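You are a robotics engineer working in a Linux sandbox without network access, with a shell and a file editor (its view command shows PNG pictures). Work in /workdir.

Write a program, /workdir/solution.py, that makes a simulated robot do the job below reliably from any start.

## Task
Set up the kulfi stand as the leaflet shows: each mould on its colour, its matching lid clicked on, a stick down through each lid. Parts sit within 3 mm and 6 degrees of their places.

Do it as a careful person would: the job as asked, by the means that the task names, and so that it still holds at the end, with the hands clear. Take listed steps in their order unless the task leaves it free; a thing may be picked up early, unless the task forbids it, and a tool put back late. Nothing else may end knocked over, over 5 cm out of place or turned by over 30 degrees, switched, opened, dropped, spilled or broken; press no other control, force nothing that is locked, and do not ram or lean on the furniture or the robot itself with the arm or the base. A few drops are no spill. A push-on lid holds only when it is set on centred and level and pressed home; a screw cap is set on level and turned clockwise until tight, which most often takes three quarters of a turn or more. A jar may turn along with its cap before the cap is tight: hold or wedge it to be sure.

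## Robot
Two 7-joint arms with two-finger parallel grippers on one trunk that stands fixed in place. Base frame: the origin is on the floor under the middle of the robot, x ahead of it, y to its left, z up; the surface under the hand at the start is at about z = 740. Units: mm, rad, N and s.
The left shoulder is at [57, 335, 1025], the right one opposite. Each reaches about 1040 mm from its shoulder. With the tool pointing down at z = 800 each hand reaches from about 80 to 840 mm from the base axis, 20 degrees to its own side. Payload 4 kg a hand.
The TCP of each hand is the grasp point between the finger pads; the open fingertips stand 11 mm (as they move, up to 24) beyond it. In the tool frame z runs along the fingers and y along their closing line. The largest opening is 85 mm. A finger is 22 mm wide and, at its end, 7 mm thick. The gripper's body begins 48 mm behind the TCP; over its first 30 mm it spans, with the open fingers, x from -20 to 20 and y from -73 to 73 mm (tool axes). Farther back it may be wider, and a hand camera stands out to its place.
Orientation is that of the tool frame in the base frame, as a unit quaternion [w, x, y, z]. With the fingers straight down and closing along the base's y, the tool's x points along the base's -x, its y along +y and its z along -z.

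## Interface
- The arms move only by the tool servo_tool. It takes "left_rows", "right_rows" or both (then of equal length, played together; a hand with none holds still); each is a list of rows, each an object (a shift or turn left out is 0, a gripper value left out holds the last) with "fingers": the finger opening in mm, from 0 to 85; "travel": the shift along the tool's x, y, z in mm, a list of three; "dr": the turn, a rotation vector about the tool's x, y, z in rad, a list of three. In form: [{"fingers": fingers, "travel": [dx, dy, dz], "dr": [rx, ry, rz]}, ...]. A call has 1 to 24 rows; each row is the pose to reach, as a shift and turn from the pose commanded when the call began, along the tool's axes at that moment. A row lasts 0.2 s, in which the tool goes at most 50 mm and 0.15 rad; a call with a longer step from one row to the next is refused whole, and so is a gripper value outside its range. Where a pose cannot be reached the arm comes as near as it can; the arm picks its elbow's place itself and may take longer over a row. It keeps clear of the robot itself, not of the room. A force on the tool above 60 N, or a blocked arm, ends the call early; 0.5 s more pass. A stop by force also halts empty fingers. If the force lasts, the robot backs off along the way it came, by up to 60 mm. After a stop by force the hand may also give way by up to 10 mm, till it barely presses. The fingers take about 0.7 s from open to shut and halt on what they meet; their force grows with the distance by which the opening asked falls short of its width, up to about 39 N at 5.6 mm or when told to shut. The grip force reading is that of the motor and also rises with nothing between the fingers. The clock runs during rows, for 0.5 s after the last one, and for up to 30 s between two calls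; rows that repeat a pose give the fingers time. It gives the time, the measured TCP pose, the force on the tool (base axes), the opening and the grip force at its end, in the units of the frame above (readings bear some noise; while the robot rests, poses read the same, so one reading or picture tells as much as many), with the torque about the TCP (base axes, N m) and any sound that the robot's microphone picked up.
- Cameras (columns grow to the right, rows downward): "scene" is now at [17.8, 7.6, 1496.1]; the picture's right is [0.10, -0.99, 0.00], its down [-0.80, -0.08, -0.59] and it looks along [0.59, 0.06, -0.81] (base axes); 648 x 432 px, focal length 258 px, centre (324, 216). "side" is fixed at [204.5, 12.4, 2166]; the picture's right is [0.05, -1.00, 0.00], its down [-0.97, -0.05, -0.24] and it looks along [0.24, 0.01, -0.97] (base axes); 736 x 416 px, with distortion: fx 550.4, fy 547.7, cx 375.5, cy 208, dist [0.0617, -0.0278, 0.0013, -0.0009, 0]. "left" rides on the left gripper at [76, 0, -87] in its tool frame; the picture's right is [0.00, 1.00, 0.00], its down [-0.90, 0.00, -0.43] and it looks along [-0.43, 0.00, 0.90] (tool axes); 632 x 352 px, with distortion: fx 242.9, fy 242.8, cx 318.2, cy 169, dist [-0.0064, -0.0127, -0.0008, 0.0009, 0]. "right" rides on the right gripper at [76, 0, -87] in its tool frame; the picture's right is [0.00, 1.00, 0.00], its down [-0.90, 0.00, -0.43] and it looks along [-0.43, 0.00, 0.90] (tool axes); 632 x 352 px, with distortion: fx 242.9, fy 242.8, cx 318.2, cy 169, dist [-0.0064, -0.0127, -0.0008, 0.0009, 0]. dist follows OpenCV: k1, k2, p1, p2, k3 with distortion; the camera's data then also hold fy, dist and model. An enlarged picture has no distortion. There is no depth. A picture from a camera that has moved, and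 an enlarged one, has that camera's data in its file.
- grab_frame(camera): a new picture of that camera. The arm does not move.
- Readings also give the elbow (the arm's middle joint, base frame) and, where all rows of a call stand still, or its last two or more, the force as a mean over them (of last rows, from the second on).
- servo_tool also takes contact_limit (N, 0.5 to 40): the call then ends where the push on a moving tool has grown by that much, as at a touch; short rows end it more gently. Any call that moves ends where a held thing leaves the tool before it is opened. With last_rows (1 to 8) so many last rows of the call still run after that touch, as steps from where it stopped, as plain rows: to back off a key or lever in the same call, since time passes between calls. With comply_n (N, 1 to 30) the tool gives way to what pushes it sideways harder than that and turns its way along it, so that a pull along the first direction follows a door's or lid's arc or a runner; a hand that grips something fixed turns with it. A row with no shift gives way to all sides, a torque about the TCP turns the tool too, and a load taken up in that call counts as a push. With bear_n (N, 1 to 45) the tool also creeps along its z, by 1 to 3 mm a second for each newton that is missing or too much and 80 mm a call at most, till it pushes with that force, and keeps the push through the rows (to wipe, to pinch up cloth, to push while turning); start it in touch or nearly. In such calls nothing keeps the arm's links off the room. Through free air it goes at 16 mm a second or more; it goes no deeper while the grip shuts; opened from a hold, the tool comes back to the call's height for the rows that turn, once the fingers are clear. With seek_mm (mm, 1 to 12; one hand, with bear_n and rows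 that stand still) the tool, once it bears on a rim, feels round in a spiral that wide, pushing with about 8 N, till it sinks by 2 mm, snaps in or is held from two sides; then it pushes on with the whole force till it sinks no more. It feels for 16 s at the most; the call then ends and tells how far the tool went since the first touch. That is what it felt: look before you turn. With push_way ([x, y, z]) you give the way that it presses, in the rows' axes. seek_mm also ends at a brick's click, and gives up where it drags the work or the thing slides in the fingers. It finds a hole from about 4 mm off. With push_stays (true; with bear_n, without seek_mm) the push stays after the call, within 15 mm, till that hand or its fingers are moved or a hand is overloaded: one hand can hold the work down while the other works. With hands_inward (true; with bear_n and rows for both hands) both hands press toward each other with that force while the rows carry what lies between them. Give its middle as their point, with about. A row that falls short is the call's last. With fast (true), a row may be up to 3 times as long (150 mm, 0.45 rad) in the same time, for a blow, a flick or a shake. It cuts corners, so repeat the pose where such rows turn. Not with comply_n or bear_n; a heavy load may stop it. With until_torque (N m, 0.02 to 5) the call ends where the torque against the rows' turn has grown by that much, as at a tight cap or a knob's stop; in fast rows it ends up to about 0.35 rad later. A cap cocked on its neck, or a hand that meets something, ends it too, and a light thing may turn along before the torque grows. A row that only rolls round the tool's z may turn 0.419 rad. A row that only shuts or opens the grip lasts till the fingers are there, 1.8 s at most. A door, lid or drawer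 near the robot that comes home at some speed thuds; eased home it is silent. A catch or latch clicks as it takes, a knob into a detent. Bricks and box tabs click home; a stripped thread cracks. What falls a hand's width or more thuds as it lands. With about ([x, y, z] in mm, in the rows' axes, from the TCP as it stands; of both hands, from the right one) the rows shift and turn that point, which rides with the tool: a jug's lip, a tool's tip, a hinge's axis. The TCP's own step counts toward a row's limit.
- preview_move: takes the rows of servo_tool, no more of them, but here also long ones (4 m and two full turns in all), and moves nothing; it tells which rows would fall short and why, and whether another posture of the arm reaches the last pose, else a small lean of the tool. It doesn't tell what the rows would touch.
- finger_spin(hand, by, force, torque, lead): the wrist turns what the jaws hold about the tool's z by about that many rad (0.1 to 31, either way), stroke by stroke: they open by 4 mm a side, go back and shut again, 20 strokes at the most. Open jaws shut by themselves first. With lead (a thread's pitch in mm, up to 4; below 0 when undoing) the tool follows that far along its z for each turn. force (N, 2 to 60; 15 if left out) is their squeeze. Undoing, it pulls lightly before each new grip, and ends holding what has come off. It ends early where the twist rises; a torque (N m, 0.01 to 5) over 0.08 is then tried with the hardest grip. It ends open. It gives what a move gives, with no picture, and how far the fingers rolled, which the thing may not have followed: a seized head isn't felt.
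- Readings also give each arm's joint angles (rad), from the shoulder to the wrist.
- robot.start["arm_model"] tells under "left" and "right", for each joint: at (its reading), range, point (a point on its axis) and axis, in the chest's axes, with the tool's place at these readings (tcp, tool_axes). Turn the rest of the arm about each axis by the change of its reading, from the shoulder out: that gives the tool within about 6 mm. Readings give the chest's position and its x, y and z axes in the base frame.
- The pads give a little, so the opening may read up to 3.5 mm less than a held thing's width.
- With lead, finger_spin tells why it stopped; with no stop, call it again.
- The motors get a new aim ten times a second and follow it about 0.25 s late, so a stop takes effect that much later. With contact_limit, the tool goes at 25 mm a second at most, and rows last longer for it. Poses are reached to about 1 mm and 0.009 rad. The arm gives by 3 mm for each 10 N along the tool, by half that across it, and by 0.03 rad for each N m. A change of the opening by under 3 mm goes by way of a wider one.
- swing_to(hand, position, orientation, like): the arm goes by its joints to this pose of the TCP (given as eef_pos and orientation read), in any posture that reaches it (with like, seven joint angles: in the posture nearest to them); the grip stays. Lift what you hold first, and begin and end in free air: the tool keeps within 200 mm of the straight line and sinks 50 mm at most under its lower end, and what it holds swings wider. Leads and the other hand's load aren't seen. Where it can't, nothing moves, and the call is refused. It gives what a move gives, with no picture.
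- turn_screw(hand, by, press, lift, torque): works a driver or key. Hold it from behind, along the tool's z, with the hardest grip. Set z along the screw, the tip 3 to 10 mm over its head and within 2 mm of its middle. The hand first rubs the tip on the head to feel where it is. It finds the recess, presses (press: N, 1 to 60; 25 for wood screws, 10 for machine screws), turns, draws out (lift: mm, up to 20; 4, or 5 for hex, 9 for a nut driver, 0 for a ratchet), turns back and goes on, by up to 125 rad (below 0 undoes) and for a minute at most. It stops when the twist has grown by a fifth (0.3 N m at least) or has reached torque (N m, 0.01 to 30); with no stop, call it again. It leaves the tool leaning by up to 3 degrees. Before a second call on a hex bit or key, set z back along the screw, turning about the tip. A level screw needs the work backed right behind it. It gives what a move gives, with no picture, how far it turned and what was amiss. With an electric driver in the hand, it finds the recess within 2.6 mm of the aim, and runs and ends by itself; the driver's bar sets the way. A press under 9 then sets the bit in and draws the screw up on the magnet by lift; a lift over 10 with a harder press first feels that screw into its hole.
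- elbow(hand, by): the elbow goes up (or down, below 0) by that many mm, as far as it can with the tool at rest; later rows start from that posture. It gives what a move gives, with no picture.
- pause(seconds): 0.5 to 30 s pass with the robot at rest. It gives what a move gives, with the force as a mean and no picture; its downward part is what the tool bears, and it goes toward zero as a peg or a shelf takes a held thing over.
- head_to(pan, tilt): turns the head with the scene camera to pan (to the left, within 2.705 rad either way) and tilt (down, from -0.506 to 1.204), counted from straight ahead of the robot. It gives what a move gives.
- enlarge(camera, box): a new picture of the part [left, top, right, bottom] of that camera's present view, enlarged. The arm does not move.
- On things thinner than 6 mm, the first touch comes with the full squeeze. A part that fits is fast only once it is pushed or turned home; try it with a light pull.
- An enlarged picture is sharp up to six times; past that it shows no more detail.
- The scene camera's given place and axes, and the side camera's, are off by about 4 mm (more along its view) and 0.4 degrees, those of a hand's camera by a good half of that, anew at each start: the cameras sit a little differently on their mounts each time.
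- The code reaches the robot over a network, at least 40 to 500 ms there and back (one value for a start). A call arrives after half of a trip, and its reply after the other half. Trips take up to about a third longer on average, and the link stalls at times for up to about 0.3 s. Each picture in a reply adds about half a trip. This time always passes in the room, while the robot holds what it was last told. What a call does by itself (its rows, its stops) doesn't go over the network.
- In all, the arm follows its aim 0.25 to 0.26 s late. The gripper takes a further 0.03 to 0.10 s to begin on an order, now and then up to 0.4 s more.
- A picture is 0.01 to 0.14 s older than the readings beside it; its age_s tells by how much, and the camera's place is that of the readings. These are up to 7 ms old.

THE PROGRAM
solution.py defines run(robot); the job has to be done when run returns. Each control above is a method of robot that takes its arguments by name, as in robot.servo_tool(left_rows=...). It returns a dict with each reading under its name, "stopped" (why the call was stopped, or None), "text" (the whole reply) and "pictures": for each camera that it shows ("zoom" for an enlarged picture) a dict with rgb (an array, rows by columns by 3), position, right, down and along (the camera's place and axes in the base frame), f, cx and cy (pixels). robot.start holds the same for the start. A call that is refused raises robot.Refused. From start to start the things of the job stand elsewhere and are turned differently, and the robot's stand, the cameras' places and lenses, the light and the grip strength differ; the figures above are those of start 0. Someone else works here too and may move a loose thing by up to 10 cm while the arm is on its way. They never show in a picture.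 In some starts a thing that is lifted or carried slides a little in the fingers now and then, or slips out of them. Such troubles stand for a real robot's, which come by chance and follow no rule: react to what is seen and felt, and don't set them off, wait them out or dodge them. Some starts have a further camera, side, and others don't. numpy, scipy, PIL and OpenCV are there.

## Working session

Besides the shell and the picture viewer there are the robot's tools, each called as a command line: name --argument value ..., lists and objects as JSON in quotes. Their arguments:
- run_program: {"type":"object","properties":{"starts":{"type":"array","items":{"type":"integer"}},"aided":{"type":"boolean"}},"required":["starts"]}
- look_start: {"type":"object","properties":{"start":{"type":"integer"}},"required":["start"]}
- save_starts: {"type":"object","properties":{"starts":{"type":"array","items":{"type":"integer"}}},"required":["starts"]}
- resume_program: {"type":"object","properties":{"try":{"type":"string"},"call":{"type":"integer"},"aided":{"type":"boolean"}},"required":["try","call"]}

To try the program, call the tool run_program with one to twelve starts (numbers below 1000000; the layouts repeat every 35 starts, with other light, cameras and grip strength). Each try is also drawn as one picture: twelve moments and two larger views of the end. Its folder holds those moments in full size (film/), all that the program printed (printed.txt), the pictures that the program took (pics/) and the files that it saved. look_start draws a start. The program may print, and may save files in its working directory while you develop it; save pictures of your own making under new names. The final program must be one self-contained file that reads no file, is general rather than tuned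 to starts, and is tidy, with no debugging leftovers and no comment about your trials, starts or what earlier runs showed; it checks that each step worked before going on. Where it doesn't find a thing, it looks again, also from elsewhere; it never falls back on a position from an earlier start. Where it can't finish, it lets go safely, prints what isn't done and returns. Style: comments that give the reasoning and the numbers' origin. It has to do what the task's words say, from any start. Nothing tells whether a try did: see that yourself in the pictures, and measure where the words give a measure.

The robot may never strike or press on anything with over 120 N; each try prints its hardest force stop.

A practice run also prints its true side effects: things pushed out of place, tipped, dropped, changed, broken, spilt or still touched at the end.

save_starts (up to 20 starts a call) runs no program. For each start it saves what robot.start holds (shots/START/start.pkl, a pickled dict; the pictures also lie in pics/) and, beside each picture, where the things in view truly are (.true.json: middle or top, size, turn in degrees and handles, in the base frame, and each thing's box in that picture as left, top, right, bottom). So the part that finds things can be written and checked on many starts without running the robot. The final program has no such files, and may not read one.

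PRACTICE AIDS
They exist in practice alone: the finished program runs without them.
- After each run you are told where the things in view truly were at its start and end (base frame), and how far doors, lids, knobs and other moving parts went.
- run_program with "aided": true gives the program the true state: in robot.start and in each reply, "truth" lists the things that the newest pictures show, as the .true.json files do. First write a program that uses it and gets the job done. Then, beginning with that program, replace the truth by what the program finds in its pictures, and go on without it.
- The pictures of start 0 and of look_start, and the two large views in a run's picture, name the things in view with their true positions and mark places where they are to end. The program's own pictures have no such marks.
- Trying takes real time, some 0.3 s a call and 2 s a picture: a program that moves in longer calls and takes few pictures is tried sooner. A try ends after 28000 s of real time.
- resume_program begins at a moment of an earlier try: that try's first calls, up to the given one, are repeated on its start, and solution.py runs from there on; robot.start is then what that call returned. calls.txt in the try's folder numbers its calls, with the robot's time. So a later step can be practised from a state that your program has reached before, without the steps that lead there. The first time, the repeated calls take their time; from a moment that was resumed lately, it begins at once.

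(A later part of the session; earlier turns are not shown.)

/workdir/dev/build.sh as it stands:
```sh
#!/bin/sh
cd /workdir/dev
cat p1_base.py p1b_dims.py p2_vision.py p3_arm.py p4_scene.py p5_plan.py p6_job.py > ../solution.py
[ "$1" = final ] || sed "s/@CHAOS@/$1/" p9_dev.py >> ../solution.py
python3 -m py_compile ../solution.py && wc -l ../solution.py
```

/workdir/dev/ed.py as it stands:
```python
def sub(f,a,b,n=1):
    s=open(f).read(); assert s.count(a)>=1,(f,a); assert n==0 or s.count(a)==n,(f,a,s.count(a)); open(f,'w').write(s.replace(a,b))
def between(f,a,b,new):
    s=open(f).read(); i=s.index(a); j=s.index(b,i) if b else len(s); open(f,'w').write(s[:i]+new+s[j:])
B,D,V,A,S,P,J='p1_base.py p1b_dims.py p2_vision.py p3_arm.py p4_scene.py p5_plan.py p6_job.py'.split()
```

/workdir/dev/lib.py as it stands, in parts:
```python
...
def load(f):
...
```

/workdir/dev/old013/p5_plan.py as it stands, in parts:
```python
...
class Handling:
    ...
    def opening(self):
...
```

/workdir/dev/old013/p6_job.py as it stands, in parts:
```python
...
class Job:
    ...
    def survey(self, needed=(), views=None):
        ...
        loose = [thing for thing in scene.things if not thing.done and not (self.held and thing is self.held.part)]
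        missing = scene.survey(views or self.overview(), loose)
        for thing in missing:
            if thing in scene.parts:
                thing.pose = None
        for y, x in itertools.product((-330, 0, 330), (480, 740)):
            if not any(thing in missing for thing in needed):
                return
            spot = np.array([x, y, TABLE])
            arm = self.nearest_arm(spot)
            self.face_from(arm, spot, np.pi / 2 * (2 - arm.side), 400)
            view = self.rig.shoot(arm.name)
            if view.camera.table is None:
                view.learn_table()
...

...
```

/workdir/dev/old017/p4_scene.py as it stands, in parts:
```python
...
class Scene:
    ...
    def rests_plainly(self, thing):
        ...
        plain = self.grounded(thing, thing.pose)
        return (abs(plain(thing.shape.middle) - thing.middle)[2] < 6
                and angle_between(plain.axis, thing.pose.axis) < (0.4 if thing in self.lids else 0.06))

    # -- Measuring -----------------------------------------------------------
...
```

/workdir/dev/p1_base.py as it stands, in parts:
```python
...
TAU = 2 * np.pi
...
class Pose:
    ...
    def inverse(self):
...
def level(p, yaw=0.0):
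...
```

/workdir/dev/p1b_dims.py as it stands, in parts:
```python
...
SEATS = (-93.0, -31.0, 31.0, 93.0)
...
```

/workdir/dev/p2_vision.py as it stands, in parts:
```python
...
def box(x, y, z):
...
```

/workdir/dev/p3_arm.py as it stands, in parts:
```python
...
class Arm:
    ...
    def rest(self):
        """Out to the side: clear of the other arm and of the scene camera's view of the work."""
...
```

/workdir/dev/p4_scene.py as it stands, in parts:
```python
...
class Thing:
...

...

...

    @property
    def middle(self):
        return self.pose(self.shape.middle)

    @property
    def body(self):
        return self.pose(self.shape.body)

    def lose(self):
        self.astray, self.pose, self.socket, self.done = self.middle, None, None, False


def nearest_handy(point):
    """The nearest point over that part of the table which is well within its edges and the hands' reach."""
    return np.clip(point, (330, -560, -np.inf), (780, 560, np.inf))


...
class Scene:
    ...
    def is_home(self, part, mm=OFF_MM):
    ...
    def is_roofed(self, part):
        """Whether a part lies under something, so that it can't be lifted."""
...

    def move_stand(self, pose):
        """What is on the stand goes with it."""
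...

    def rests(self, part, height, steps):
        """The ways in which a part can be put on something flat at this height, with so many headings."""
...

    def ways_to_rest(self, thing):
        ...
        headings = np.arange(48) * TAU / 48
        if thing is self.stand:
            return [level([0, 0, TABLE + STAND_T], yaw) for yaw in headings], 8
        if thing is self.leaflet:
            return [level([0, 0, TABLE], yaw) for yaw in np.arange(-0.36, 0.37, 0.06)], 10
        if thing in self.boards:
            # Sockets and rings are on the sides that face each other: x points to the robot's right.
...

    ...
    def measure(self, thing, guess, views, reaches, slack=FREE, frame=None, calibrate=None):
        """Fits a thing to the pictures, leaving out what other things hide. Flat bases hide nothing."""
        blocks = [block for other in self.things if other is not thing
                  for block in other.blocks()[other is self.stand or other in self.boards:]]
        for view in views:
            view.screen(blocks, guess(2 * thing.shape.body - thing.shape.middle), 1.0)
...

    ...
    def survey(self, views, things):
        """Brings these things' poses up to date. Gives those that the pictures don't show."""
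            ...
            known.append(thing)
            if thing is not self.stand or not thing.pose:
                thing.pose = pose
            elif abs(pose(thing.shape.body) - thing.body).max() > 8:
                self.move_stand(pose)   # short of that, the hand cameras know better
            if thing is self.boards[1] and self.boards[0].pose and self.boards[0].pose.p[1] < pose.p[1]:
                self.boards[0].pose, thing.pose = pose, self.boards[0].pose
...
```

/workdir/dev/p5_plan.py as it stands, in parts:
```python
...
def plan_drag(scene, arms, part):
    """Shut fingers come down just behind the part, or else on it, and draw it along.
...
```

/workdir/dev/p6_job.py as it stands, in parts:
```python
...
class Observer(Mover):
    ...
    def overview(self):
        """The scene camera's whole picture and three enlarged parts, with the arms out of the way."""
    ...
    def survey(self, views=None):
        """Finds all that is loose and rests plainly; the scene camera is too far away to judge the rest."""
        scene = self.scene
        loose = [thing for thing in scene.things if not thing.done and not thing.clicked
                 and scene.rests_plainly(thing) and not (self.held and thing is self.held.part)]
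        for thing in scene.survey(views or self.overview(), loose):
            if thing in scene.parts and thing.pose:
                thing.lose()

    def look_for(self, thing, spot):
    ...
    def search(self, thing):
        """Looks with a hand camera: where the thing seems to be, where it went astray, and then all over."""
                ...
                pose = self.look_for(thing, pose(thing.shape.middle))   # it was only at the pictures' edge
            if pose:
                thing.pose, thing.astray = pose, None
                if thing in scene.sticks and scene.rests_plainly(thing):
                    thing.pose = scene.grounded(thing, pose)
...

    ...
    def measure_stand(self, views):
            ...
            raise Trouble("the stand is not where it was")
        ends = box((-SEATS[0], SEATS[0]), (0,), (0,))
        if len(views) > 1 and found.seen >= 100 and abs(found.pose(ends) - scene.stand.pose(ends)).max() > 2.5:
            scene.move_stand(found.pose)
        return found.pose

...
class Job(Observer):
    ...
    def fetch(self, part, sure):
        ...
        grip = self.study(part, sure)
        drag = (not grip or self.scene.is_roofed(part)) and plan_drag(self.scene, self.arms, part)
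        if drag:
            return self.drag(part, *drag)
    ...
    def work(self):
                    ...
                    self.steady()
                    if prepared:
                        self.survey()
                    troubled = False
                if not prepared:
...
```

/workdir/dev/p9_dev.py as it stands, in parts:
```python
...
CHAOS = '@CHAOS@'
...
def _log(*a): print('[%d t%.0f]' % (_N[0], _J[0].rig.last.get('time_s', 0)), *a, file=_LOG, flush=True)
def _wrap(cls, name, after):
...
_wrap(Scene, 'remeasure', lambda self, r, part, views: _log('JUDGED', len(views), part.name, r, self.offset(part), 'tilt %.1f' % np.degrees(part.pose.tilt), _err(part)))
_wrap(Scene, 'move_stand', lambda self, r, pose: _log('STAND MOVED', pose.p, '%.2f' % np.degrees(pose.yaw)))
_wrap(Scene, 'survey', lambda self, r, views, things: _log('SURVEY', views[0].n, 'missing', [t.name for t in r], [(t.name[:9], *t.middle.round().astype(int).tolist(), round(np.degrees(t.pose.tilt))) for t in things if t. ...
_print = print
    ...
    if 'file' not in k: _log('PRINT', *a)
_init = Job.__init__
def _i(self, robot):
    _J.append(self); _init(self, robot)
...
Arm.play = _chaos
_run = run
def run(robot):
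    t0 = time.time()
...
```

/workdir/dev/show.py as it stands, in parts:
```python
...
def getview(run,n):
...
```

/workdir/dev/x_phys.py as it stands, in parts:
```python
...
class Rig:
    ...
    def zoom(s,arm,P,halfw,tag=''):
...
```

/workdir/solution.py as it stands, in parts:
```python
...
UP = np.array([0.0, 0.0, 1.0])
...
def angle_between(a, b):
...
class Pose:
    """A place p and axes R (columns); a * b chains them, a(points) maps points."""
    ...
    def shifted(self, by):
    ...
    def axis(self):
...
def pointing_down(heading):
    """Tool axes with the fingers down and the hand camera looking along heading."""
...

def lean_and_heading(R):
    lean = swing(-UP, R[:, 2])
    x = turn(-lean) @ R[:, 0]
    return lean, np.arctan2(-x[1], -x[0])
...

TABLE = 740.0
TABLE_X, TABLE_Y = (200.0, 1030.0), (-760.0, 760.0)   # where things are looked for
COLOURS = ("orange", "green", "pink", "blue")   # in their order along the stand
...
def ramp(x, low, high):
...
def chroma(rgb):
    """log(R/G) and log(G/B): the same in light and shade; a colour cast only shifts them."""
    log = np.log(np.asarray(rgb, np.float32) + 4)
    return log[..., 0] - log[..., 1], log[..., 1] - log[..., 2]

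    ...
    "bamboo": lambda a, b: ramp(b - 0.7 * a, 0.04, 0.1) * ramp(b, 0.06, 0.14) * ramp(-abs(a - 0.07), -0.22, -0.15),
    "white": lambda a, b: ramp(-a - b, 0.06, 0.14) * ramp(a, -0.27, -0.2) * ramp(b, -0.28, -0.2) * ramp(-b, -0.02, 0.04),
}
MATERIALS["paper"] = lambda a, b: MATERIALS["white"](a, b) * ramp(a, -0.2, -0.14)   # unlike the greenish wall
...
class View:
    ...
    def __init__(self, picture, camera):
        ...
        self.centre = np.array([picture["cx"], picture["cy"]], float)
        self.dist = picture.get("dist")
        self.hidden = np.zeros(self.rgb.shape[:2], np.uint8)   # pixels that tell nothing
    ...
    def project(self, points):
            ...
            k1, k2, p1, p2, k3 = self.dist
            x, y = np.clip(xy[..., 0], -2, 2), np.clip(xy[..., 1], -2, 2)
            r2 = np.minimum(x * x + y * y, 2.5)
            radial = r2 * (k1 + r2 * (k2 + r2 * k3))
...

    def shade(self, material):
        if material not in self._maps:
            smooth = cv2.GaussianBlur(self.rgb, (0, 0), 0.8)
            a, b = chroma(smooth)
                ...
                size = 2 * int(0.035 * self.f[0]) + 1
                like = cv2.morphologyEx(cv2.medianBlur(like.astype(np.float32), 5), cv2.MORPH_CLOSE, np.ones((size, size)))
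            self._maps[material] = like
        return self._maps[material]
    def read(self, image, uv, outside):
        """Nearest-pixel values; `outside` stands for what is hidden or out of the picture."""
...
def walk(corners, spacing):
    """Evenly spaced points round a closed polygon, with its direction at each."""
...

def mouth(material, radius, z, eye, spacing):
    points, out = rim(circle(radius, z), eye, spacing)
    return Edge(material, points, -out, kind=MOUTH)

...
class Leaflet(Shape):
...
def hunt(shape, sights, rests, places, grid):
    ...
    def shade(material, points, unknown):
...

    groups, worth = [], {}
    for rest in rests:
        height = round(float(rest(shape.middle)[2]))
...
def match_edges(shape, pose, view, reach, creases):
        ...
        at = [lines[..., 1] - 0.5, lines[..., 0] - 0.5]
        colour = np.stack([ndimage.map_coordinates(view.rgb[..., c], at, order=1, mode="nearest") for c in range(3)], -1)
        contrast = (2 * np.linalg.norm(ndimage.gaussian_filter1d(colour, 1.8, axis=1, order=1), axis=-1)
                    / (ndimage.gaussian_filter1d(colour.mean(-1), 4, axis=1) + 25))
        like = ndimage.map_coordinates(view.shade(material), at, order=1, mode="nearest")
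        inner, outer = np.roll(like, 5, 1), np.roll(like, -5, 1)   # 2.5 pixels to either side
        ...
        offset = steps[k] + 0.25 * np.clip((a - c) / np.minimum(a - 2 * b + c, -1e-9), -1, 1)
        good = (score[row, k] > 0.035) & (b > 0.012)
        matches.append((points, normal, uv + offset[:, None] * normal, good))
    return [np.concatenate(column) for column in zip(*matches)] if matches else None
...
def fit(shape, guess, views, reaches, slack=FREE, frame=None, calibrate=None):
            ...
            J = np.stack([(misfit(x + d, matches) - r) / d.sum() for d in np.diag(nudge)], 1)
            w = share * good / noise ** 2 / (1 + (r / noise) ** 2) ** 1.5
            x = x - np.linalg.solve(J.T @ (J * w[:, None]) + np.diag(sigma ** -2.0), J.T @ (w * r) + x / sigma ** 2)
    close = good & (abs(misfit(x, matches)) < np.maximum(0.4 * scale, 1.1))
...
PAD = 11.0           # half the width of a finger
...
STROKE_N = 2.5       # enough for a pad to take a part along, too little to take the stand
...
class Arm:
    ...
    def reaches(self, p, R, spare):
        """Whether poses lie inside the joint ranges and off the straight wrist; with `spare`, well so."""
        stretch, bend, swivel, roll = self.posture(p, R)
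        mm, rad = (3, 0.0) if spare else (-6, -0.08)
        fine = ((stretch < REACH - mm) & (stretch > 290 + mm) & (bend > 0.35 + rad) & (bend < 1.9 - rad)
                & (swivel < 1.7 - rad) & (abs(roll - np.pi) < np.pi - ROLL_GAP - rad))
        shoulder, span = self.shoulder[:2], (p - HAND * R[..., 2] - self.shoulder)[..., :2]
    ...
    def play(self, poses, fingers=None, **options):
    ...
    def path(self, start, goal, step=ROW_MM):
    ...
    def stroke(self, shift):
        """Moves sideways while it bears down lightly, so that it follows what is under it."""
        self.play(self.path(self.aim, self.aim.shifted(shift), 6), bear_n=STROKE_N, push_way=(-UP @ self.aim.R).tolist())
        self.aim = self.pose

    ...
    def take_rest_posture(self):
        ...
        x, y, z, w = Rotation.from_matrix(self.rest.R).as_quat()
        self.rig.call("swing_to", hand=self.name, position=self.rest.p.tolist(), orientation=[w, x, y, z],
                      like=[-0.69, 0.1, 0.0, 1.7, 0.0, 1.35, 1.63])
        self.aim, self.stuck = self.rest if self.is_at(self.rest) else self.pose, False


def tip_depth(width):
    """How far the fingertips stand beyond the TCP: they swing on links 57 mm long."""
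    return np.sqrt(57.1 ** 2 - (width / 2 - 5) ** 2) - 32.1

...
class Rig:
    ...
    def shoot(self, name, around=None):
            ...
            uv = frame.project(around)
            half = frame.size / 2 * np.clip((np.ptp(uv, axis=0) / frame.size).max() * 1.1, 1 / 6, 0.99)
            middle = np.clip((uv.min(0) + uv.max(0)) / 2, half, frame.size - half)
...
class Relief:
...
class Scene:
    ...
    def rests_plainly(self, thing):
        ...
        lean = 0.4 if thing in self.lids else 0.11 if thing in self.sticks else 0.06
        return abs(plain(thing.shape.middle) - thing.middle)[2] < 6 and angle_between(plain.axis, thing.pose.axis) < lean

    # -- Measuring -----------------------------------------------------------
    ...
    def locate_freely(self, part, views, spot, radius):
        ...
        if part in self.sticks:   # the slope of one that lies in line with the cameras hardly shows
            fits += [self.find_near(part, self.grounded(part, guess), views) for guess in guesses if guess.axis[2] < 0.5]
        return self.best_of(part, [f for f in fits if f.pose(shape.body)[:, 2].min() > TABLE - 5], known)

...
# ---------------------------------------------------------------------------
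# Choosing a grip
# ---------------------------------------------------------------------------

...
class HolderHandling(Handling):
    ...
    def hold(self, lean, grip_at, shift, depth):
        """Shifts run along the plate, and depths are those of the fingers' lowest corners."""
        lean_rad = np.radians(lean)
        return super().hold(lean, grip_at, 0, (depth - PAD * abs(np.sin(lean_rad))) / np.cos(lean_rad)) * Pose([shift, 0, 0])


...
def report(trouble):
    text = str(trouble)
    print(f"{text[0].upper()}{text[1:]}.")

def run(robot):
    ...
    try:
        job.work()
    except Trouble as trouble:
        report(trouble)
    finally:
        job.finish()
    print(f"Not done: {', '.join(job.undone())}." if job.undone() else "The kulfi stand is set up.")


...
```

```bash
cd /workdir/dev; python3 - <<'E'
from ed import *
between(S,'    def move_stand','    def rests(self','''    @property
    def riders(self):
        """The parts that go where the stand goes."""
        return [part for part in self.parts if part.pose and (part.done or part.clicked)]

    def move_stand(self, pose, doubt):
        """Takes the stand to be at this pose if that puts an outer seat more than `doubt` mm elsewhere."""
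        if self.stand.pose:
            ends = box((SEATS[0], SEATS[-1]), (0,), (0,))
            if abs(pose(ends) - self.stand.pose(ends)).max() <= doubt:
                return
            for part in self.riders:
                part.pose = pose * self.stand.pose.inverse() * part.pose
        self.stand.pose = pose

''')
sub(S,'''        blocks = [block for other in self.things if other is not thing
                  for block in other.blocks()[other is self.stand or other in self.boards:]]
''','''        riders = self.riders if thing is self.stand else []
        blocks = [block for other in self.things if other is not thing and other not in riders
                  for block in other.blocks()[other is self.stand or other in self.boards:]]
        blocks += [(guess * thing.pose.inverse())(block) for part in riders for block in part.blocks()]
''')
sub(S,'''            if thing is not self.stand or not thing.pose:
                thing.pose = pose
            elif abs(pose(thing.shape.body) - thing.body).max() > 8:
                self.move_stand(pose)   # short of that, the hand cameras know better
''','''            if thing is self.stand:
                self.move_stand(pose, 6)   # short of that, the hand cameras know better
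            else:
                thing.pose = pose
''')
sub(J,'''        ends = box((-SEATS[0], SEATS[0]), (0,), (0,))
        if len(views) > 1 and found.seen >= 100 and abs(found.pose(ends) - scene.stand.pose(ends)).max() > 2.5:
            scene.move_stand(found.pose)
''','''        if len(views) > 1 and found.seen >= 100:
            scene.move_stand(found.pose, 2.5)
''')
sub(J,'''        """Finds all that is loose and rests plainly; the scene camera is too far away to judge the rest."""
''','''        """Finds all that is loose and rests plainly; the scene camera is too far away to judge the rest.
        Gives what it misses."""
''')
sub(J,'''        for thing in scene.survey(views or self.overview(), loose):
            if thing in scene.parts and thing.pose:
                thing.lose()
''','''        missing = scene.survey(views or self.overview(), loose)
        for thing in missing:
            if thing in scene.parts and thing.pose:
                thing.lose()
        return missing

    def take_stock(self):
        """A fresh look at the table, and a closer one at the stand if that seems to have gone elsewhere."""
        stand, pose = self.scene.stand, self.scene.stand.pose
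        if (stand in self.survey() or stand.pose is not pose) and stand.misses < 2:
            self.search(stand)
''')
sub(J,'''            if pose:
                thing.pose, thing.astray = pose, None
''','''            if pose and thing is scene.stand:
                return scene.move_stand(pose, 1)
            if pose:
                thing.pose, thing.astray = pose, None
''')
sub(J,'''                    if prepared:
                        self.survey()
''','''                    if prepared:
                        self.take_stock()
''')
sub(J,'''        drag = (not grip or self.scene.is_roofed(part)) and plan_drag(self.scene, self.arms, part)
''','''        stuck = (not grip or self.scene.is_roofed(part)) and not self.scene.is_home(part, 15)
        drag = stuck and plan_drag(self.scene, self.arms, part)
''')
sub('p9_dev.py','''_wrap(Scene, 'move_stand', lambda self, r, pose: _log('STAND MOVED', pose.p, '%.2f' % np.degrees(pose.yaw)))''','''_wrap(Scene, 'move_stand', lambda self, r, pose, doubt: self.stand.pose is pose and _log('STAND MOVED', pose.p, '%.2f' % np.degrees(pose.yaw), doubt))''')
sub('p9_dev.py','''_run = run
''','''# practice: "late:0.5" = the belief of where the stand is jumps once, as if it had been moved
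_fetch = Job.fetch
def _late(self, part, sure):
    odds = dict(c.split(':') for c in CHAOS.split(',') if ':' in c)
    if 'late' in odds and not hasattr(self, 'late_at'): self.late_at = int(self.rng.integers(2, 13)) if self.rng.random() < float(odds['late']) else -1
    r = _fetch(self, part, sure)
    if self.held and len(self.scene.riders) == getattr(self, 'late_at', -1):
        self.late_at = -1; a = self.rng.random() * TAU; s = self.scene.stand.pose
        self.scene.move_stand(level(s.p + self.rng.uniform(30, 100) * np.array([np.cos(a), np.sin(a), 0]), s.yaw + self.rng.uniform(-0.15, 0.15)), 0); _log('CHAOS stand belief', self.scene.stand.pose.p - s.p)
    return r
Job.fetch = _late
_run = run
''')
E
./build.sh "late:1"
```

```text
2488 ../solution.py
```

run_program --starts '[41,43,44,45,46,42]' --aided true

```text
start 41: the program ran to its end; ended at 799 s after 510 calls; force stops 0; side effects: none; picture: runs/024_start41/film.png
truly, at the start (base frame, mm): kulfi stand middle [483.0, 93.0, 775.0], turned 8.0 degrees; white mould holder middle [655.0, 364.0, 754.0], turned 12.0 degrees; orange kulfi mould middle [766.0, -352.0, 782.0], turned -125.0 degrees; bamboo stick middle [564.0, 245.0, 817.0], turned -78.0 degrees; green kulfi mould middle [449.0, -227.0, 782.0], turned -54.0 degrees; bamboo stick middle [638.0, 261.0, 817.0], turned -78.0 degrees; pink kulfi mould middle [529.0, -164.0, 792.0], turned -146.0 degrees; bamboo stick middle [712.0, 277.0, 817.0], turned -78.0 degrees; blue kulfi mould middle [739.0, -259.0, 792.0], turned 94.0 degrees; bamboo stick middle [787.0, 293.0, 817.0], turned -78.0 degrees; orange mould lid middle [590.0, -376.0, 750.0], turned 138.0 degrees; green mould lid middle [768.0, -102.0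, 756.0], turned -122.0 degrees; pink mould lid middle [508.0, -59.0, 750.0], turned 52.0 degrees; blue mould lid middle [670.0, -76.0, 750.0], turned 165.0 degrees; kulfi parts board middle [663.0, -229.0, 749.0], turned -81.0 degrees; kulfi parts board middle [664.0, 320.0, 759.0], turned -78.0 degrees
truly, at the end (base frame, mm): kulfi stand middle [484.0, 93.0, 775.0], turned 8.0 degrees; white mould holder middle [484.0, 93.0, 801.0], turned 8.0 degrees; orange kulfi mould middle [390.0, 80.0, 794.0], turned -123.0 degrees; bamboo stick middle [391.0, 80.0, 823.0], turned -82.0 degrees; green kulfi mould middle [453.0, 88.0, 793.0], turned -43.0 degrees; bamboo stick middle [454.0, 87.0, 822.0], turned -75.0 degrees; pink kulfi mould middle [515.0, 97.0, 793.0], turned -143.0 degrees; bamboo stick middle [514.0, 98.0, 823.0], turned -80.0 degrees; blue kulfi mould middle [575.0, 106.0, 793.0], turned 108.0 degrees; bamboo stick middle [575.0, 105.0, 822.0], turned -78.0 degrees; orange mould lid middle [390.0, 80.0, 838.0], turned 167.0 degrees; green mould lid middle [453.0, 88.0, 838.0], turned 128.0 degrees; pink mould lid middle [515.0, 97.0, 838.0], turned 52.0 degrees; blue mould lid middle [575.0, 106.0, 838.0], turned 173.0 degrees
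The green mould is not where it was.
The kulfi stand is set up.
calls 510 pics 114 real 1089 cpu 65

start 43: the program ran to its end; ended at 786 s after 501 calls; force stops 0; side effects: none; picture: runs/024_start43/film.png
truly, at the start (base frame, mm): kulfi stand middle [490.0, 90.0, 775.0], turned 172.0 degrees; white mould holder middle [602.0, 364.0, 754.0], turned 14.0 degrees; orange kulfi mould middle [479.0, -283.0, 792.0], turned 10.0 degrees; bamboo stick middle [514.0, 243.0, 817.0], turned -76.0 degrees; green kulfi mould middle [529.0, -108.0, 782.0], turned 139.0 degrees; bamboo stick middle [588.0, 261.0, 817.0], turned -76.0 degrees; pink kulfi mould middle [823.0, -266.0, 782.0], turned 19.0 degrees; bamboo stick middle [662.0, 279.0, 817.0], turned -76.0 degrees; blue kulfi mould middle [569.0, -365.0, 783.0], turned -103.0 degrees; bamboo stick middle [736.0, 297.0, 817.0], turned -76.0 degrees; orange mould lid middle [722.0, -245.0, 760.0], turned 30.0 degrees; green mould lid middle [665.0, -42.0, 750.0], turned 3.0 degrees; pink mould lid middle [413.0, -79.0, 750.0], turned -36.0 degrees; blue mould lid middle [462.0, -338.0, 759.0], turned -74.0 degrees; kulfi parts board middle [601.0, -248.0, 749.0], turned -84.0 degrees; kulfi parts board middle [613.0, 321.0, 759.0], turned -76.0 degrees
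truly, at the end (base frame, mm): kulfi stand middle [490.0, 90.0, 775.0], turned 172.0 degrees; white mould holder middle [490.0, 91.0, 801.0], turned -8.0 degrees; orange kulfi mould middle [581.0, 78.0, 793.0], turned 117.0 degrees; bamboo stick middle [580.0, 78.0, 822.0], turned -80.0 degrees; green kulfi mould middle [521.0, 87.0, 793.0], turned 139.0 degrees; bamboo stick middle [520.0, 86.0, 822.0], turned -80.0 degrees; pink kulfi mould middle [459.0, 96.0, 793.0], turned 9.0 degrees; bamboo stick middle [460.0, 96.0, 822.0], turned -76.0 degrees; blue kulfi mould middle [398.0, 104.0, 793.0], turned -100.0 degrees; bamboo stick middle [397.0, 104.0, 822.0], turned -81.0 degrees; orange mould lid middle [581.0, 78.0, 838.0], turned -29.0 degrees; green mould lid middle [521.0, 87.0, 838.0], turned 4.0 degrees; pink mould lid middle [459.0, 96.0, 838.0], turned -17.0 degrees; blue mould lid middle [398.0, 104.0, 838.0], turned -96.0 degrees
The orange mould cannot be set down as it is held.
The right arm was stopped: stopped in row 12 (right hand): the held thing left the tool; the commanded pose is now the measured one.
The kulfi stand is set up.
calls 501 pics 113 real 1068 cpu 52

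start 44: the program ran to its end; ended at 590 s after 421 calls; force stops 0; side effects: none; picture: runs/024_start44/film.png
truly, at the start (base frame, mm): kulfi stand middle [575.0, -50.0, 775.0], turned -90.0 degrees; white mould holder middle [605.0, 264.0, 754.0], turned 12.0 degrees; orange kulfi mould middle [693.0, -435.0, 782.0], turned -16.0 degrees; bamboo stick middle [514.0, 145.0, 817.0], turned -78.0 degrees; green kulfi mould middle [460.0, -295.0, 792.0], turned -30.0 degrees; bamboo stick middle [588.0, 161.0, 817.0], turned -78.0 degrees; pink kulfi mould middle [697.0, -63.0, 782.0], turned 49.0 degrees; bamboo stick middle [662.0, 177.0, 817.0], turned -78.0 degrees; blue kulfi mould middle [545.0, -326.0, 792.0], turned -25.0 degrees; bamboo stick middle [737.0, 193.0, 817.0], turned -78.0 degrees; orange mould lid middle [523.0, -436.0, 760.0], turned 143.0 degrees; green mould lid middle [784.0, -341.0, 759.0], turned -119.0 degrees; pink mould lid middle [710.0, -147.0, 750.0], turned -111.0 degrees; blue mould lid middle [662.0, -356.0, 760.0], turned -78.0 degrees; kulfi parts board middle [615.0, -320.0, 749.0], turned -78.0 degrees; kulfi parts board middle [614.0, 220.0, 759.0], turned -78.0 degrees
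truly, at the end (base frame, mm): kulfi stand middle [575.0, -50.0, 775.0], turned -90.0 degrees; white mould holder middle [575.0, -50.0, 801.0], turned -90.0 degrees; orange kulfi mould middle [575.0, 43.0, 793.0], turned -50.0 degrees; bamboo stick middle [575.0, 43.0, 822.0], turned -74.0 degrees; green kulfi mould middle [575.0, -20.0, 793.0], turned -36.0 degrees; bamboo stick middle [575.0, -20.0, 822.0], turned -125.0 degrees; pink kulfi mould middle [574.0, -81.0, 793.0], turned 106.0 degrees; bamboo stick middle [575.0, -80.0, 822.0], turned -143.0 degrees; blue kulfi mould middle [574.0, -144.0, 793.0], turned -23.0 degrees; bamboo stick middle [574.0, -143.0, 822.0], turned -142.0 degrees; orange mould lid middle [575.0, 43.0, 838.0], turned -26.0 degrees; green mould lid middle [575.0, -20.0, 838.0], turned -58.0 degrees; pink mould lid middle [574.0, -81.0, 838.0], turned -137.0 degrees; blue mould lid middle [574.0, -144.0, 838.0], turned -74.0 degrees
The orange mould is not where it was.
The kulfi stand is set up.
calls 421 pics 110 real 919 cpu 70

start 45: the program ran to its end; ended at 732 s after 525 calls; force stops 0; side effects: none; picture: runs/024_start45/film.png
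truly, at the start (base frame, mm): kulfi stand middle [575.0, 150.0, 775.0], turned -90.0 degrees; white mould holder middle [605.0, 464.0, 754.0], turned 12.0 degrees; orange kulfi mould middle [669.0, -12.0, 782.0], turned 84.0 degrees; bamboo stick middle [514.0, 345.0, 817.0], turned -78.0 degrees; green kulfi mould middle [480.0, -259.0, 782.0], turned 161.0 degrees; bamboo stick middle [588.0, 361.0, 817.0], turned -78.0 degrees; pink kulfi mould middle [458.0, -111.0, 792.0], turned -54.0 degrees; bamboo stick middle [662.0, 377.0, 817.0], turned -78.0 degrees; blue kulfi mould middle [464.0, 163.0, 782.0], turned 55.0 degrees; bamboo stick middle [737.0, 393.0, 817.0], turned -78.0 degrees; orange mould lid middle [565.0, -168.0, 760.0], turned 39.0 degrees; green mould lid middle [674.0, 103.0, 750.0], turned 130.0 degrees; pink mould lid middle [723.0, -190.0, 760.0], turned 8.0 degrees; blue mould lid middle [458.0, 75.0, 750.0], turned -164.0 degrees; kulfi parts board middle [614.0, 420.0, 759.0], turned -78.0 degrees; kulfi parts board middle [625.0, -141.0, 749.0], turned -73.0 degrees
truly, at the end (base frame, mm): kulfi stand middle [575.0, 150.0, 775.0], turned -90.0 degrees; white mould holder middle [575.0, 150.0, 801.0], turned 90.0 degrees; orange kulfi mould middle [575.0, 243.0, 793.0], turned 84.0 degrees; bamboo stick middle [575.0, 243.0, 822.0], turned -151.0 degrees; green kulfi mould middle [575.0, 181.0, 793.0], turned -87.0 degrees; bamboo stick middle [575.0, 182.0, 822.0], turned -71.0 degrees; pink kulfi mould middle [576.0, 119.0, 793.0], turned -51.0 degrees; bamboo stick middle [576.0, 120.0, 822.0], turned -145.0 degrees; blue kulfi mould middle [576.0, 56.0, 793.0], turned 96.0 degrees; bamboo stick middle [576.0, 56.0, 822.0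], turned -29.0 degrees; orange mould lid middle [575.0, 243.0, 838.0], turned 37.0 degrees; green mould lid middle [575.0, 181.0, 838.0], turned 66.0 degrees; pink mould lid middle [576.0, 119.0, 838.0], turned 31.0 degrees; blue mould lid middle [576.0, 56.0, 838.0], turned -142.0 degrees; kulfi parts board middle [614.0, 422.0, 759.0], turned -78.0 degrees
The stand is not where it was.
The kulfi stand is set up.
calls 525 pics 108 real 976 cpu 50

start 46: the program ran to its end; ended at 653 s after 446 calls; force stops 0; side effects: none; picture: runs/024_start46/film.png
truly, at the start (base frame, mm): kulfi stand middle [485.0, -21.0, 775.0], turned 174.0 degrees; white mould holder middle [655.0, 264.0, 754.0], turned 12.0 degrees; orange kulfi mould middle [670.0, -326.0, 792.0], turned 6.0 degrees; bamboo stick middle [564.0, 146.0, 817.0], turned -78.0 degrees; green kulfi mould middle [743.0, -66.0, 782.0], turned -114.0 degrees; bamboo stick middle [638.0, 161.0, 817.0], turned -78.0 degrees; pink kulfi mould middle [641.0, -132.0, 782.0], turned 104.0 degrees; bamboo stick middle [712.0, 177.0, 817.0], turned -78.0 degrees; blue kulfi mould middle [498.0, -317.0, 792.0], turned -100.0 degrees; bamboo stick middle [786.0, 193.0, 817.0], turned -78.0 degrees; orange mould lid middle [523.0, -486.0, 756.0], turned 2.0 degrees; green mould lid middle [849.0, -388.0, 756.0], turned 86.0 degrees; pink mould lid middle [732.0, -159.0, 750.0], turned -9.0 degrees; blue mould lid middle [565.0, -283.0, 760.0], turned 38.0 degrees; kulfi parts board middle [664.0, 220.0, 759.0], turned -78.0 degrees; kulfi parts board middle [655.0, -336.0, 749.0], turned -73.0 degrees
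truly, at the end (base frame, mm): kulfi stand middle [485.0, -21.0, 775.0], turned 174.0 degrees; white mould holder middle [485.0, -21.0, 801.0], turned -6.0 degrees; orange kulfi mould middle [578.0, -31.0, 793.0], turned 14.0 degrees; bamboo stick middle [578.0, -30.0, 822.0], turned -81.0 degrees; green kulfi mould middle [514.0, -24.0, 793.0], turned -117.0 degrees; bamboo stick middle [515.0, -24.0, 822.0], turned -77.0 degrees; pink kulfi mould middle [453.0, -17.0, 793.0], turned 108.0 degrees; bamboo stick middle [453.0, -16.0, 822.0], turned -77.0 degrees; blue kulfi mould middle [392.0, -11.0, 793.0], turned -94.0 degrees; bamboo stick middle [393.0, -11.0, 822.0], turned -78.0 degrees; orange mould lid middle [578.0, -31.0, 838.0], turned 77.0 degrees; green mould lid middle [514.0, -24.0, 838.0], turned 113.0 degrees; pink mould lid middle [453.0, -17.0, 838.0], turned -34.0 degrees; blue mould lid middle [392.0, -11.0, 838.0], turned 33.0 degrees
The orange mould is not where it was.
The kulfi stand is set up.
calls 446 pics 112 real 929 cpu 59

start 42: the program ran to its end; ended at 633 s after 473 calls; force stops 0; side effects: none; picture: runs/024_start42/film.png
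truly, at the start (base frame, mm): kulfi stand middle [581.0, -30.0, 775.0], turned -12.0 degrees; white mould holder middle [626.0, 276.0, 754.0], turned 11.0 degrees; orange kulfi mould middle [733.0, -273.0, 792.0], turned -166.0 degrees; bamboo stick middle [533.0, 158.0, 817.0], turned -79.0 degrees; green kulfi mould middle [563.0, -250.0, 792.0], turned 17.0 degrees; bamboo stick middle [608.0, 173.0, 817.0], turned -79.0 degrees; pink kulfi mould middle [684.0, -149.0, 783.0], turned 62.0 degrees; bamboo stick middle [682.0, 188.0, 817.0], turned -79.0 degrees; blue kulfi mould middle [500.0, -476.0, 783.0], turned -22.0 degrees; bamboo stick middle [757.0, 202.0, 817.0], turned -79.0 degrees; orange mould lid middle [396.0, -196.0, 750.0], turned -26.0 degrees; green mould lid middle [640.0, -435.0, 750.0], turned 115.0 degrees; pink mould lid middle [478.0, -183.0, 750.0], turned -81.0 degrees; blue mould lid middle [759.0, -419.0, 750.0], turned -20.0 degrees; kulfi parts board middle [588.0, -315.0, 749.0], turned -80.0 degrees; kulfi parts board middle [635.0, 232.0, 759.0], turned -79.0 degrees
truly, at the end (base frame, mm): kulfi stand middle [581.0, -30.0, 775.0], turned -12.0 degrees; white mould holder middle [581.0, -30.0, 801.0], turned -12.0 degrees; orange kulfi mould middle [490.0, -9.0, 793.0], turned -157.0 degrees; bamboo stick middle [490.0, -8.0, 823.0], turned -111.0 degrees; green kulfi mould middle [551.0, -23.0, 793.0], turned 13.0 degrees; bamboo stick middle [551.0, -23.0, 822.0], turned -84.0 degrees; pink kulfi mould middle [611.0, -36.0, 793.0], turned 66.0 degrees; bamboo stick middle [612.0, -37.0, 822.0], turned -84.0 degrees; blue kulfi mould middle [672.0, -49.0, 793.0], turned -2.0 degrees; bamboo stick middle [672.0, -49.0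, 823.0], turned -84.0 degrees; orange mould lid middle [490.0, -9.0, 838.0], turned -39.0 degrees; green mould lid middle [551.0, -23.0, 838.0], turned 149.0 degrees; pink mould lid middle [611.0, -36.0, 838.0], turned -81.0 degrees; blue mould lid middle [672.0, -49.0, 838.0], turned -87.0 degrees
The orange mould is not where it was.
The kulfi stand is set up.
calls 473 pics 108 real 949 cpu 47
```

```bash
cd /workdir/dev; ./build.sh final; cat > lint.py <<'E'
import ast,re,collections
src=open('../solution.py').read(); t=ast.parse(src)
for i,l in enumerate(src.splitlines(),1):
    if len(l)>120: print('LONG',i,len(l),l.strip()[:70])
    if l.rstrip()!=l: print('TRAIL',i)
loads=collections.Counter()
for n in ast.walk(t):
    if isinstance(n,ast.Name) and isinstance(n.ctx,ast.Load): loads[n.id]+=1
    if isinstance(n,ast.Attribute) and isinstance(n.ctx,ast.Load): loads[n.attr]+=1
for n in ast.walk(t):
    names=[]
    if isinstance(n,(ast.FunctionDef,ast.ClassDef)): names=[n.name]
    elif isinstance(n,ast.Name) and isinstance(n.ctx,ast.Store): names=[n.id]
    elif isinstance(n,ast.Attribute) and isinstance(n.ctx,ast.Store): names=[n.attr]
    elif isinstance(n,(ast.Import,ast.ImportFrom)): names=[a.asname or a.name for a in n.names]
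    for x in names:
        if not loads[x] and not x.startswith('_'): print('UNUSED',n.lineno,x)
for f in ast.walk(t):
    if isinstance(f,ast.FunctionDef):
        ld={n.id for n in ast.walk(f) if isinstance(n,ast.Name) and isinstance(n.ctx,ast.Load)}
        for n in ast.walk(f):
            if isinstance(n,ast.Name) and isinstance(n.ctx,ast.Store) and n.id not in ld and n.id!='_': print('LOCAL',f.name,n.lineno,n.id)
        for a in f.args.args:
            if a.arg not in ld and a.arg!='self': print('ARG',f.name,a.arg)
for i,l in enumerate(src.splitlines(),1):
    if re.search(r'#.*\b(trial|run|runs|start \d|tried|practice|debug|TODO)\b',l): print('WORD',i,l.strip())
E
python3 lint.py
```

```text
2379 ../solution.py
LONG 158 121 "white": lambda a, b: ramp(-a - b, 0.06, 0.14) * ramp(a, -0.27, -0.2) 
LONG 238 123 like = cv2.morphologyEx(cv2.medianBlur(like.astype(np.float32), 5), cv
LONG 568 121 colour = np.stack([ndimage.map_coordinates(view.rgb[..., c], at, order
LONG 847 121 self.play(self.path(self.aim, self.aim.shifted(shift), 6), bear_n=STRO
LONG 1201 121 return abs(plain(thing.shape.middle) - thing.middle)[2] < 6 and angle_
LONG 1341 121 fits += [self.find_near(part, self.grounded(part, guess), views) for g
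LONG 1436 125 return super().hold(lean, grip_at, 0, (depth - PAD * abs(np.sin(lean_r
UNUSED 2371 run
```

```bash
cd /workdir; python3 - <<'E'
import pickle,glob
s=pickle.load(open(sorted(glob.glob('shots/*/start.pkl'))[0],'rb'))
m=s['arm_model']['left']
print(m if not isinstance(m,dict) else {k:(v if k!='joints' else [(j['range'],j['point']) for j in v]) for k,v in m.items()})
E
```

```text
{'at': [-0.54803, 0.6367, -0.99414, 1.431, 0.53477, 1.36014, 2.67594], 'range': [[-3.05433, 3.05433], [-2.19911, 2.19911], [-3.05433, 3.05433], [0.03491, 2.53073], [-3.05433, 3.05433], [-2.04204, 2.04204], [-3.05433, 3.05433]], 'point': [[60.0, 330.0, -128.4], [57.2, 334.6, 0.0], [160.6, 405.2, 169.2], [265.6, 465.2, 341.5], [445.8, 368.5, 301.1], [538.3, 321.8, 278.9], [538.2, 321.6, 111.5]], 'axis': [[0.0, 0.0, -1.0], [-0.5211, 0.8535, 0.0], [0.5075, 0.3098, 0.804], [0.2911, 0.8166, -0.4984], [0.8738, -0.4391, -0.209], [0.449, 0.8935, -0.0001], [0.0, -0.0001, -1.0]], 'slides': [False, False, False, False, False, False, False], 'tcp': [538.2, 321.6, -30.6], 'tool_axes': [[-1.0, 0.0, 0.0], [0.0, 1.0, -0.0001], [0.0, -0.0001, -1.0]]}
```

```bash
cd /workdir/dev; mkdir -p old024; cp p*.py old024/; python3 - <<'E'
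from ed import *
s=open(B).read()
open(B,'w').write('''"""Sets up the kulfi stand in the leaflet's order: holder, moulds, lids, sticks.

Every thing is known by its shape. The scene camera finds the things roughly. The hand cameras, once
calibrated on the stand's stripes, fit their outlines to about half a millimetre. For each part a grip is
planned that clears its neighbours, both where it is and where it goes. It is measured again in the fingers,
together with its seat, and lowered until it is felt to touch; a lid is pressed until its click is heard.
Each step ends with a look at its result, and any trouble with a fresh look at the whole table.

Units are mm, rad and N; places are in the robot's base frame.
"""
'''+s)
sub(B,'''def lean_and_heading(R):
''','''def lean_and_heading(R):
    """Splits tool axes into a lean (rotation vector) and the heading of pointing_down()."""
''')
sub(D,"TABLE = 740.0\n","TABLE = 740.0   # its height, as the task gives it\n")

# --- pictures
sub(V,'''    log = np.log(np.asarray(rgb, np.float32) + 4)
''','''    log = np.log(np.asarray(rgb, np.float32) + 4)   # about the grain, so that black stays neutral
''')
sub(V,'''    "white": lambda a, b: ramp(-a - b, 0.06, 0.14) * ramp(a, -0.27, -0.2) * ramp(b, -0.28, -0.2) * ramp(-b, -0.02, 0.04),
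''','''    "white": lambda a, b: (ramp(-a - b, 0.06, 0.14) * ramp(a, -0.27, -0.2)
                           * ramp(b, -0.28, -0.2) * ramp(-b, -0.02, 0.04)),
''')
sub(V,'''                like = cv2.morphologyEx(cv2.medianBlur(like.astype(np.float32), 5), cv2.MORPH_CLOSE, np.ones((size, size)))
''','''                like = cv2.medianBlur(like.astype(np.float32), 5)
                like = cv2.morphologyEx(like, cv2.MORPH_CLOSE, np.ones((size, size)))
''')
sub(V,'''        colour = np.stack([ndimage.map_coordinates(view.rgb[..., c], at, order=1, mode="nearest") for c in range(3)], -1)
        contrast =''','''        colour = np.stack([ndimage.map_coordinates(view.rgb[..., c], at, order=1, mode="nearest")
                           for c in range(3)], -1)
        # The change of colour in a pixel's width, as a share of the brightness there.
        contrast =''')
sub(V,'''        good = (score[row, k] > 0.035) & (b > 0.012)
''','''        good = (score[row, k] > 0.035) & (b > 0.012)   # grain alone makes a contrast of up to 1 %
''')
sub(V,'''            self.dist''','''            self.dist''',0) if False else None
sub(V,'''            x, y = np.clip(xy[..., 0], -2, 2), np.clip(xy[..., 1], -2, 2)
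''','''            # Far outside the picture the polynomial would fold points back into it.
            x, y = np.clip(xy[..., 0], -2, 2), np.clip(xy[..., 1], -2, 2)
''')
sub(V,'''    def shade(self, material):
''','''    def shade(self, material):
        """How much each pixel looks like the material, from 0 to 1."""
''')
sub(V,'''    groups, worth = [], {}
''','''    # First by the inside alone, which is quick; the best of each square of 160 mm go on to the outline.
    groups, worth = [], {}
''')
sub(V,'''            w = share * good / noise ** 2 / (1 + (r / noise) ** 2) ** 1.5
''','''            w = share * good / noise ** 2 / (1 + (r / noise) ** 2) ** 1.5   # stray steps count for little
''')
sub(V,'''def mouth(material, radius, z, eye, spacing):
''','''def mouth(material, radius, z, eye, spacing):
    """The edge of a round opening."""
''')

# --- arms
sub(A,'''        """Whether poses lie inside the joint ranges and off the straight wrist; with `spare`, well so."""
''','''        """Whether poses lie inside the joint ranges and off the straight wrist; with `spare`, well so.

        By arm_model the wrist bends 2.04 rad at most, and the folded elbow leaves a stretch of 245 mm.
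        A swivel of much over a quarter turn is reached with the wrist bent the other way."""
''')
sub(A,'''        self.play(self.path(self.aim, self.aim.shifted(shift), 6), bear_n=STROKE_N, push_way=(-UP @ self.aim.R).tolist())
''','''        self.play(self.path(self.aim, self.aim.shifted(shift), 6),
                  bear_n=STROKE_N, push_way=(-UP @ self.aim.R).tolist())
''')
sub(A,'''        self.rig.call("swing_to", hand=self.name, position=self.rest.p.tolist(), orientation=[w, x, y, z],
                      like=[-0.69, 0.1, 0.0, 1.7, 0.0, 1.35, 1.63])
''','''        # Joints 3 and 5 at zero put elbow and wrist in the upright plane through the shoulder.
        self.rig.call("swing_to", hand=self.name, position=self.rest.p.tolist(), orientation=[w, x, y, z],
                      like=[-0.69, 0.1, 0.0, 1.7, 0.0, 1.35, 1.63])
''')
sub(A,'''def tip_depth(width):
    """How far the fingertips stand beyond the TCP: they swing on links 57 mm long."""
''','''# The hand's shape, in the tool's frame: from the robot's description and the hands' pictures of each other.

def tip_depth(width):
    """How far the fingertips stand beyond the TCP: they swing on links 57 mm long."""
''')
sub(A,'''            half = frame.size / 2''','''            # Past six times an enlargement shows no more.
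            half = frame.size / 2''')

# --- table
sub(S,'''        return abs(plain(thing.shape.middle) - thing.middle)[2] < 6 and angle_between(plain.axis, thing.pose.axis) < lean
''','''        return (abs(plain(thing.shape.middle) - thing.middle)[2] < 6
                and angle_between(plain.axis, thing.pose.axis) < lean)
''')
sub(S,'''            fits += [self.find_near(part, self.grounded(part, guess), views) for guess in guesses if guess.axis[2] < 0.5]
''','''            fits += [self.find_near(part, self.grounded(part, guess), views)
                     for guess in guesses if guess.axis[2] < 0.5]
''')

# --- plans
sub(P,'''        lean_rad = np.radians(lean)
        return super().hold(lean, grip_at, 0, (depth - PAD * abs(np.sin(lean_rad))) / np.cos(lean_rad)) * Pose([shift, 0, 0])
''','''        depth = (depth - PAD * abs(np.sin(np.radians(lean)))) / np.cos(np.radians(lean))
        return super().hold(lean, grip_at, 0, depth) * Pose([shift, 0, 0])
''')
sub(P,'''# Choosing a grip
''','''# Choosing a grip. Costs only rank the choices: a unit is as bad as a lean of
# 25 degrees, or as fingers that pass within 14 mm of something.
''')

# --- job
sub(J,'''    try:
        job.work()
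    except Trouble as trouble:
        report(trouble)
    finally:
        job.finish()
''','''    try:
        job.work()
    except Exception as error:   # whatever it was, the hands must still let go and get clear
        report(error)
    job.finish()
''')
sub(J,'''    text = str(trouble)
''','''    text = str(trouble) or repr(trouble)
''')
sub('p9_dev.py','''_init = Job.__init__
''','''_report = report
def report(t):
    if not isinstance(t, Trouble): _print('UNEXPECTED', traceback.format_exc())
    _report(t)
_init = Job.__init__
''')
E
./build.sh final; python3 lint.py; grep -n "^class \|^def \|^# [A-Z]" ../solution.py | wc -l
```

```text
2408 ../solution.py
UNUSED 2401 run
103
```

```bash
cd /workdir/dev; cat > t24.py <<'E'
from show import *
for run,n in (('024_start41',10),('024_start44',10),('021_start0',12),('021_start13',10),('020_start5',9)):
    F={f['n']:f for f in pickle.load(open(f'../runs/{run}/fits.pkl','rb'))}
    n=min(k for k in F if F[k]['name']!='scene'); v=getview(run,n)
    g=v.rgb; sd=ndimage.uniform_filter(cv2.GaussianBlur(g.mean(-1),(0,0),3)**2,25)-ndimage.uniform_filter(cv2.GaussianBlur(g.mean(-1),(0,0),3),25)**2
    flat=(sd<2)&(g.mean(-1)>60)
    up=ndimage.zoom(g,(1,2,1),order=1); fl=ndimage.zoom(flat.astype(float),(1,2),order=0)>0
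    c=2*np.linalg.norm(ndimage.gaussian_filter1d(up,1.8,axis=1,order=1),axis=-1)/(ndimage.gaussian_filter1d(up.mean(-1),4,axis=1)+25)
    print(run,'grain',(g-cv2.GaussianBlur(g,(0,0),3))[flat].std().round(1),'contrast pct',np.percentile(c[fl],[50,90,99]).round(4)*100)
E
python3 t24.py
```

```text
024_start41 grain 0.9 contrast pct [0.29 0.58 0.91]
024_start44 grain 0.8 contrast pct [0.38 0.74 1.12]
021_start0 grain 0.8 contrast pct [0.28 0.55 0.87]
021_start13 grain 0.8 contrast pct [0.29 0.56 0.87]
020_start5 grain 0.9 contrast pct [0.3  0.6  0.94]
```

```bash
cd /workdir/dev; python3 - <<'E'
from ed import *
sub(V,"# about the grain, so that black stays neutral","# a few times the grain, so that black stays neutral")
sub(A,"from the robot's description and the hands' pictures of each other.","from the robot's description and from pictures of it.")
sub(A,"A swivel of much over a quarter turn is reached with the wrist bent the other way.","Swivelled by much over a quarter turn, the wrist tends to flip over.")
E
./build.sh
```

```text
2521 ../solution.py
```

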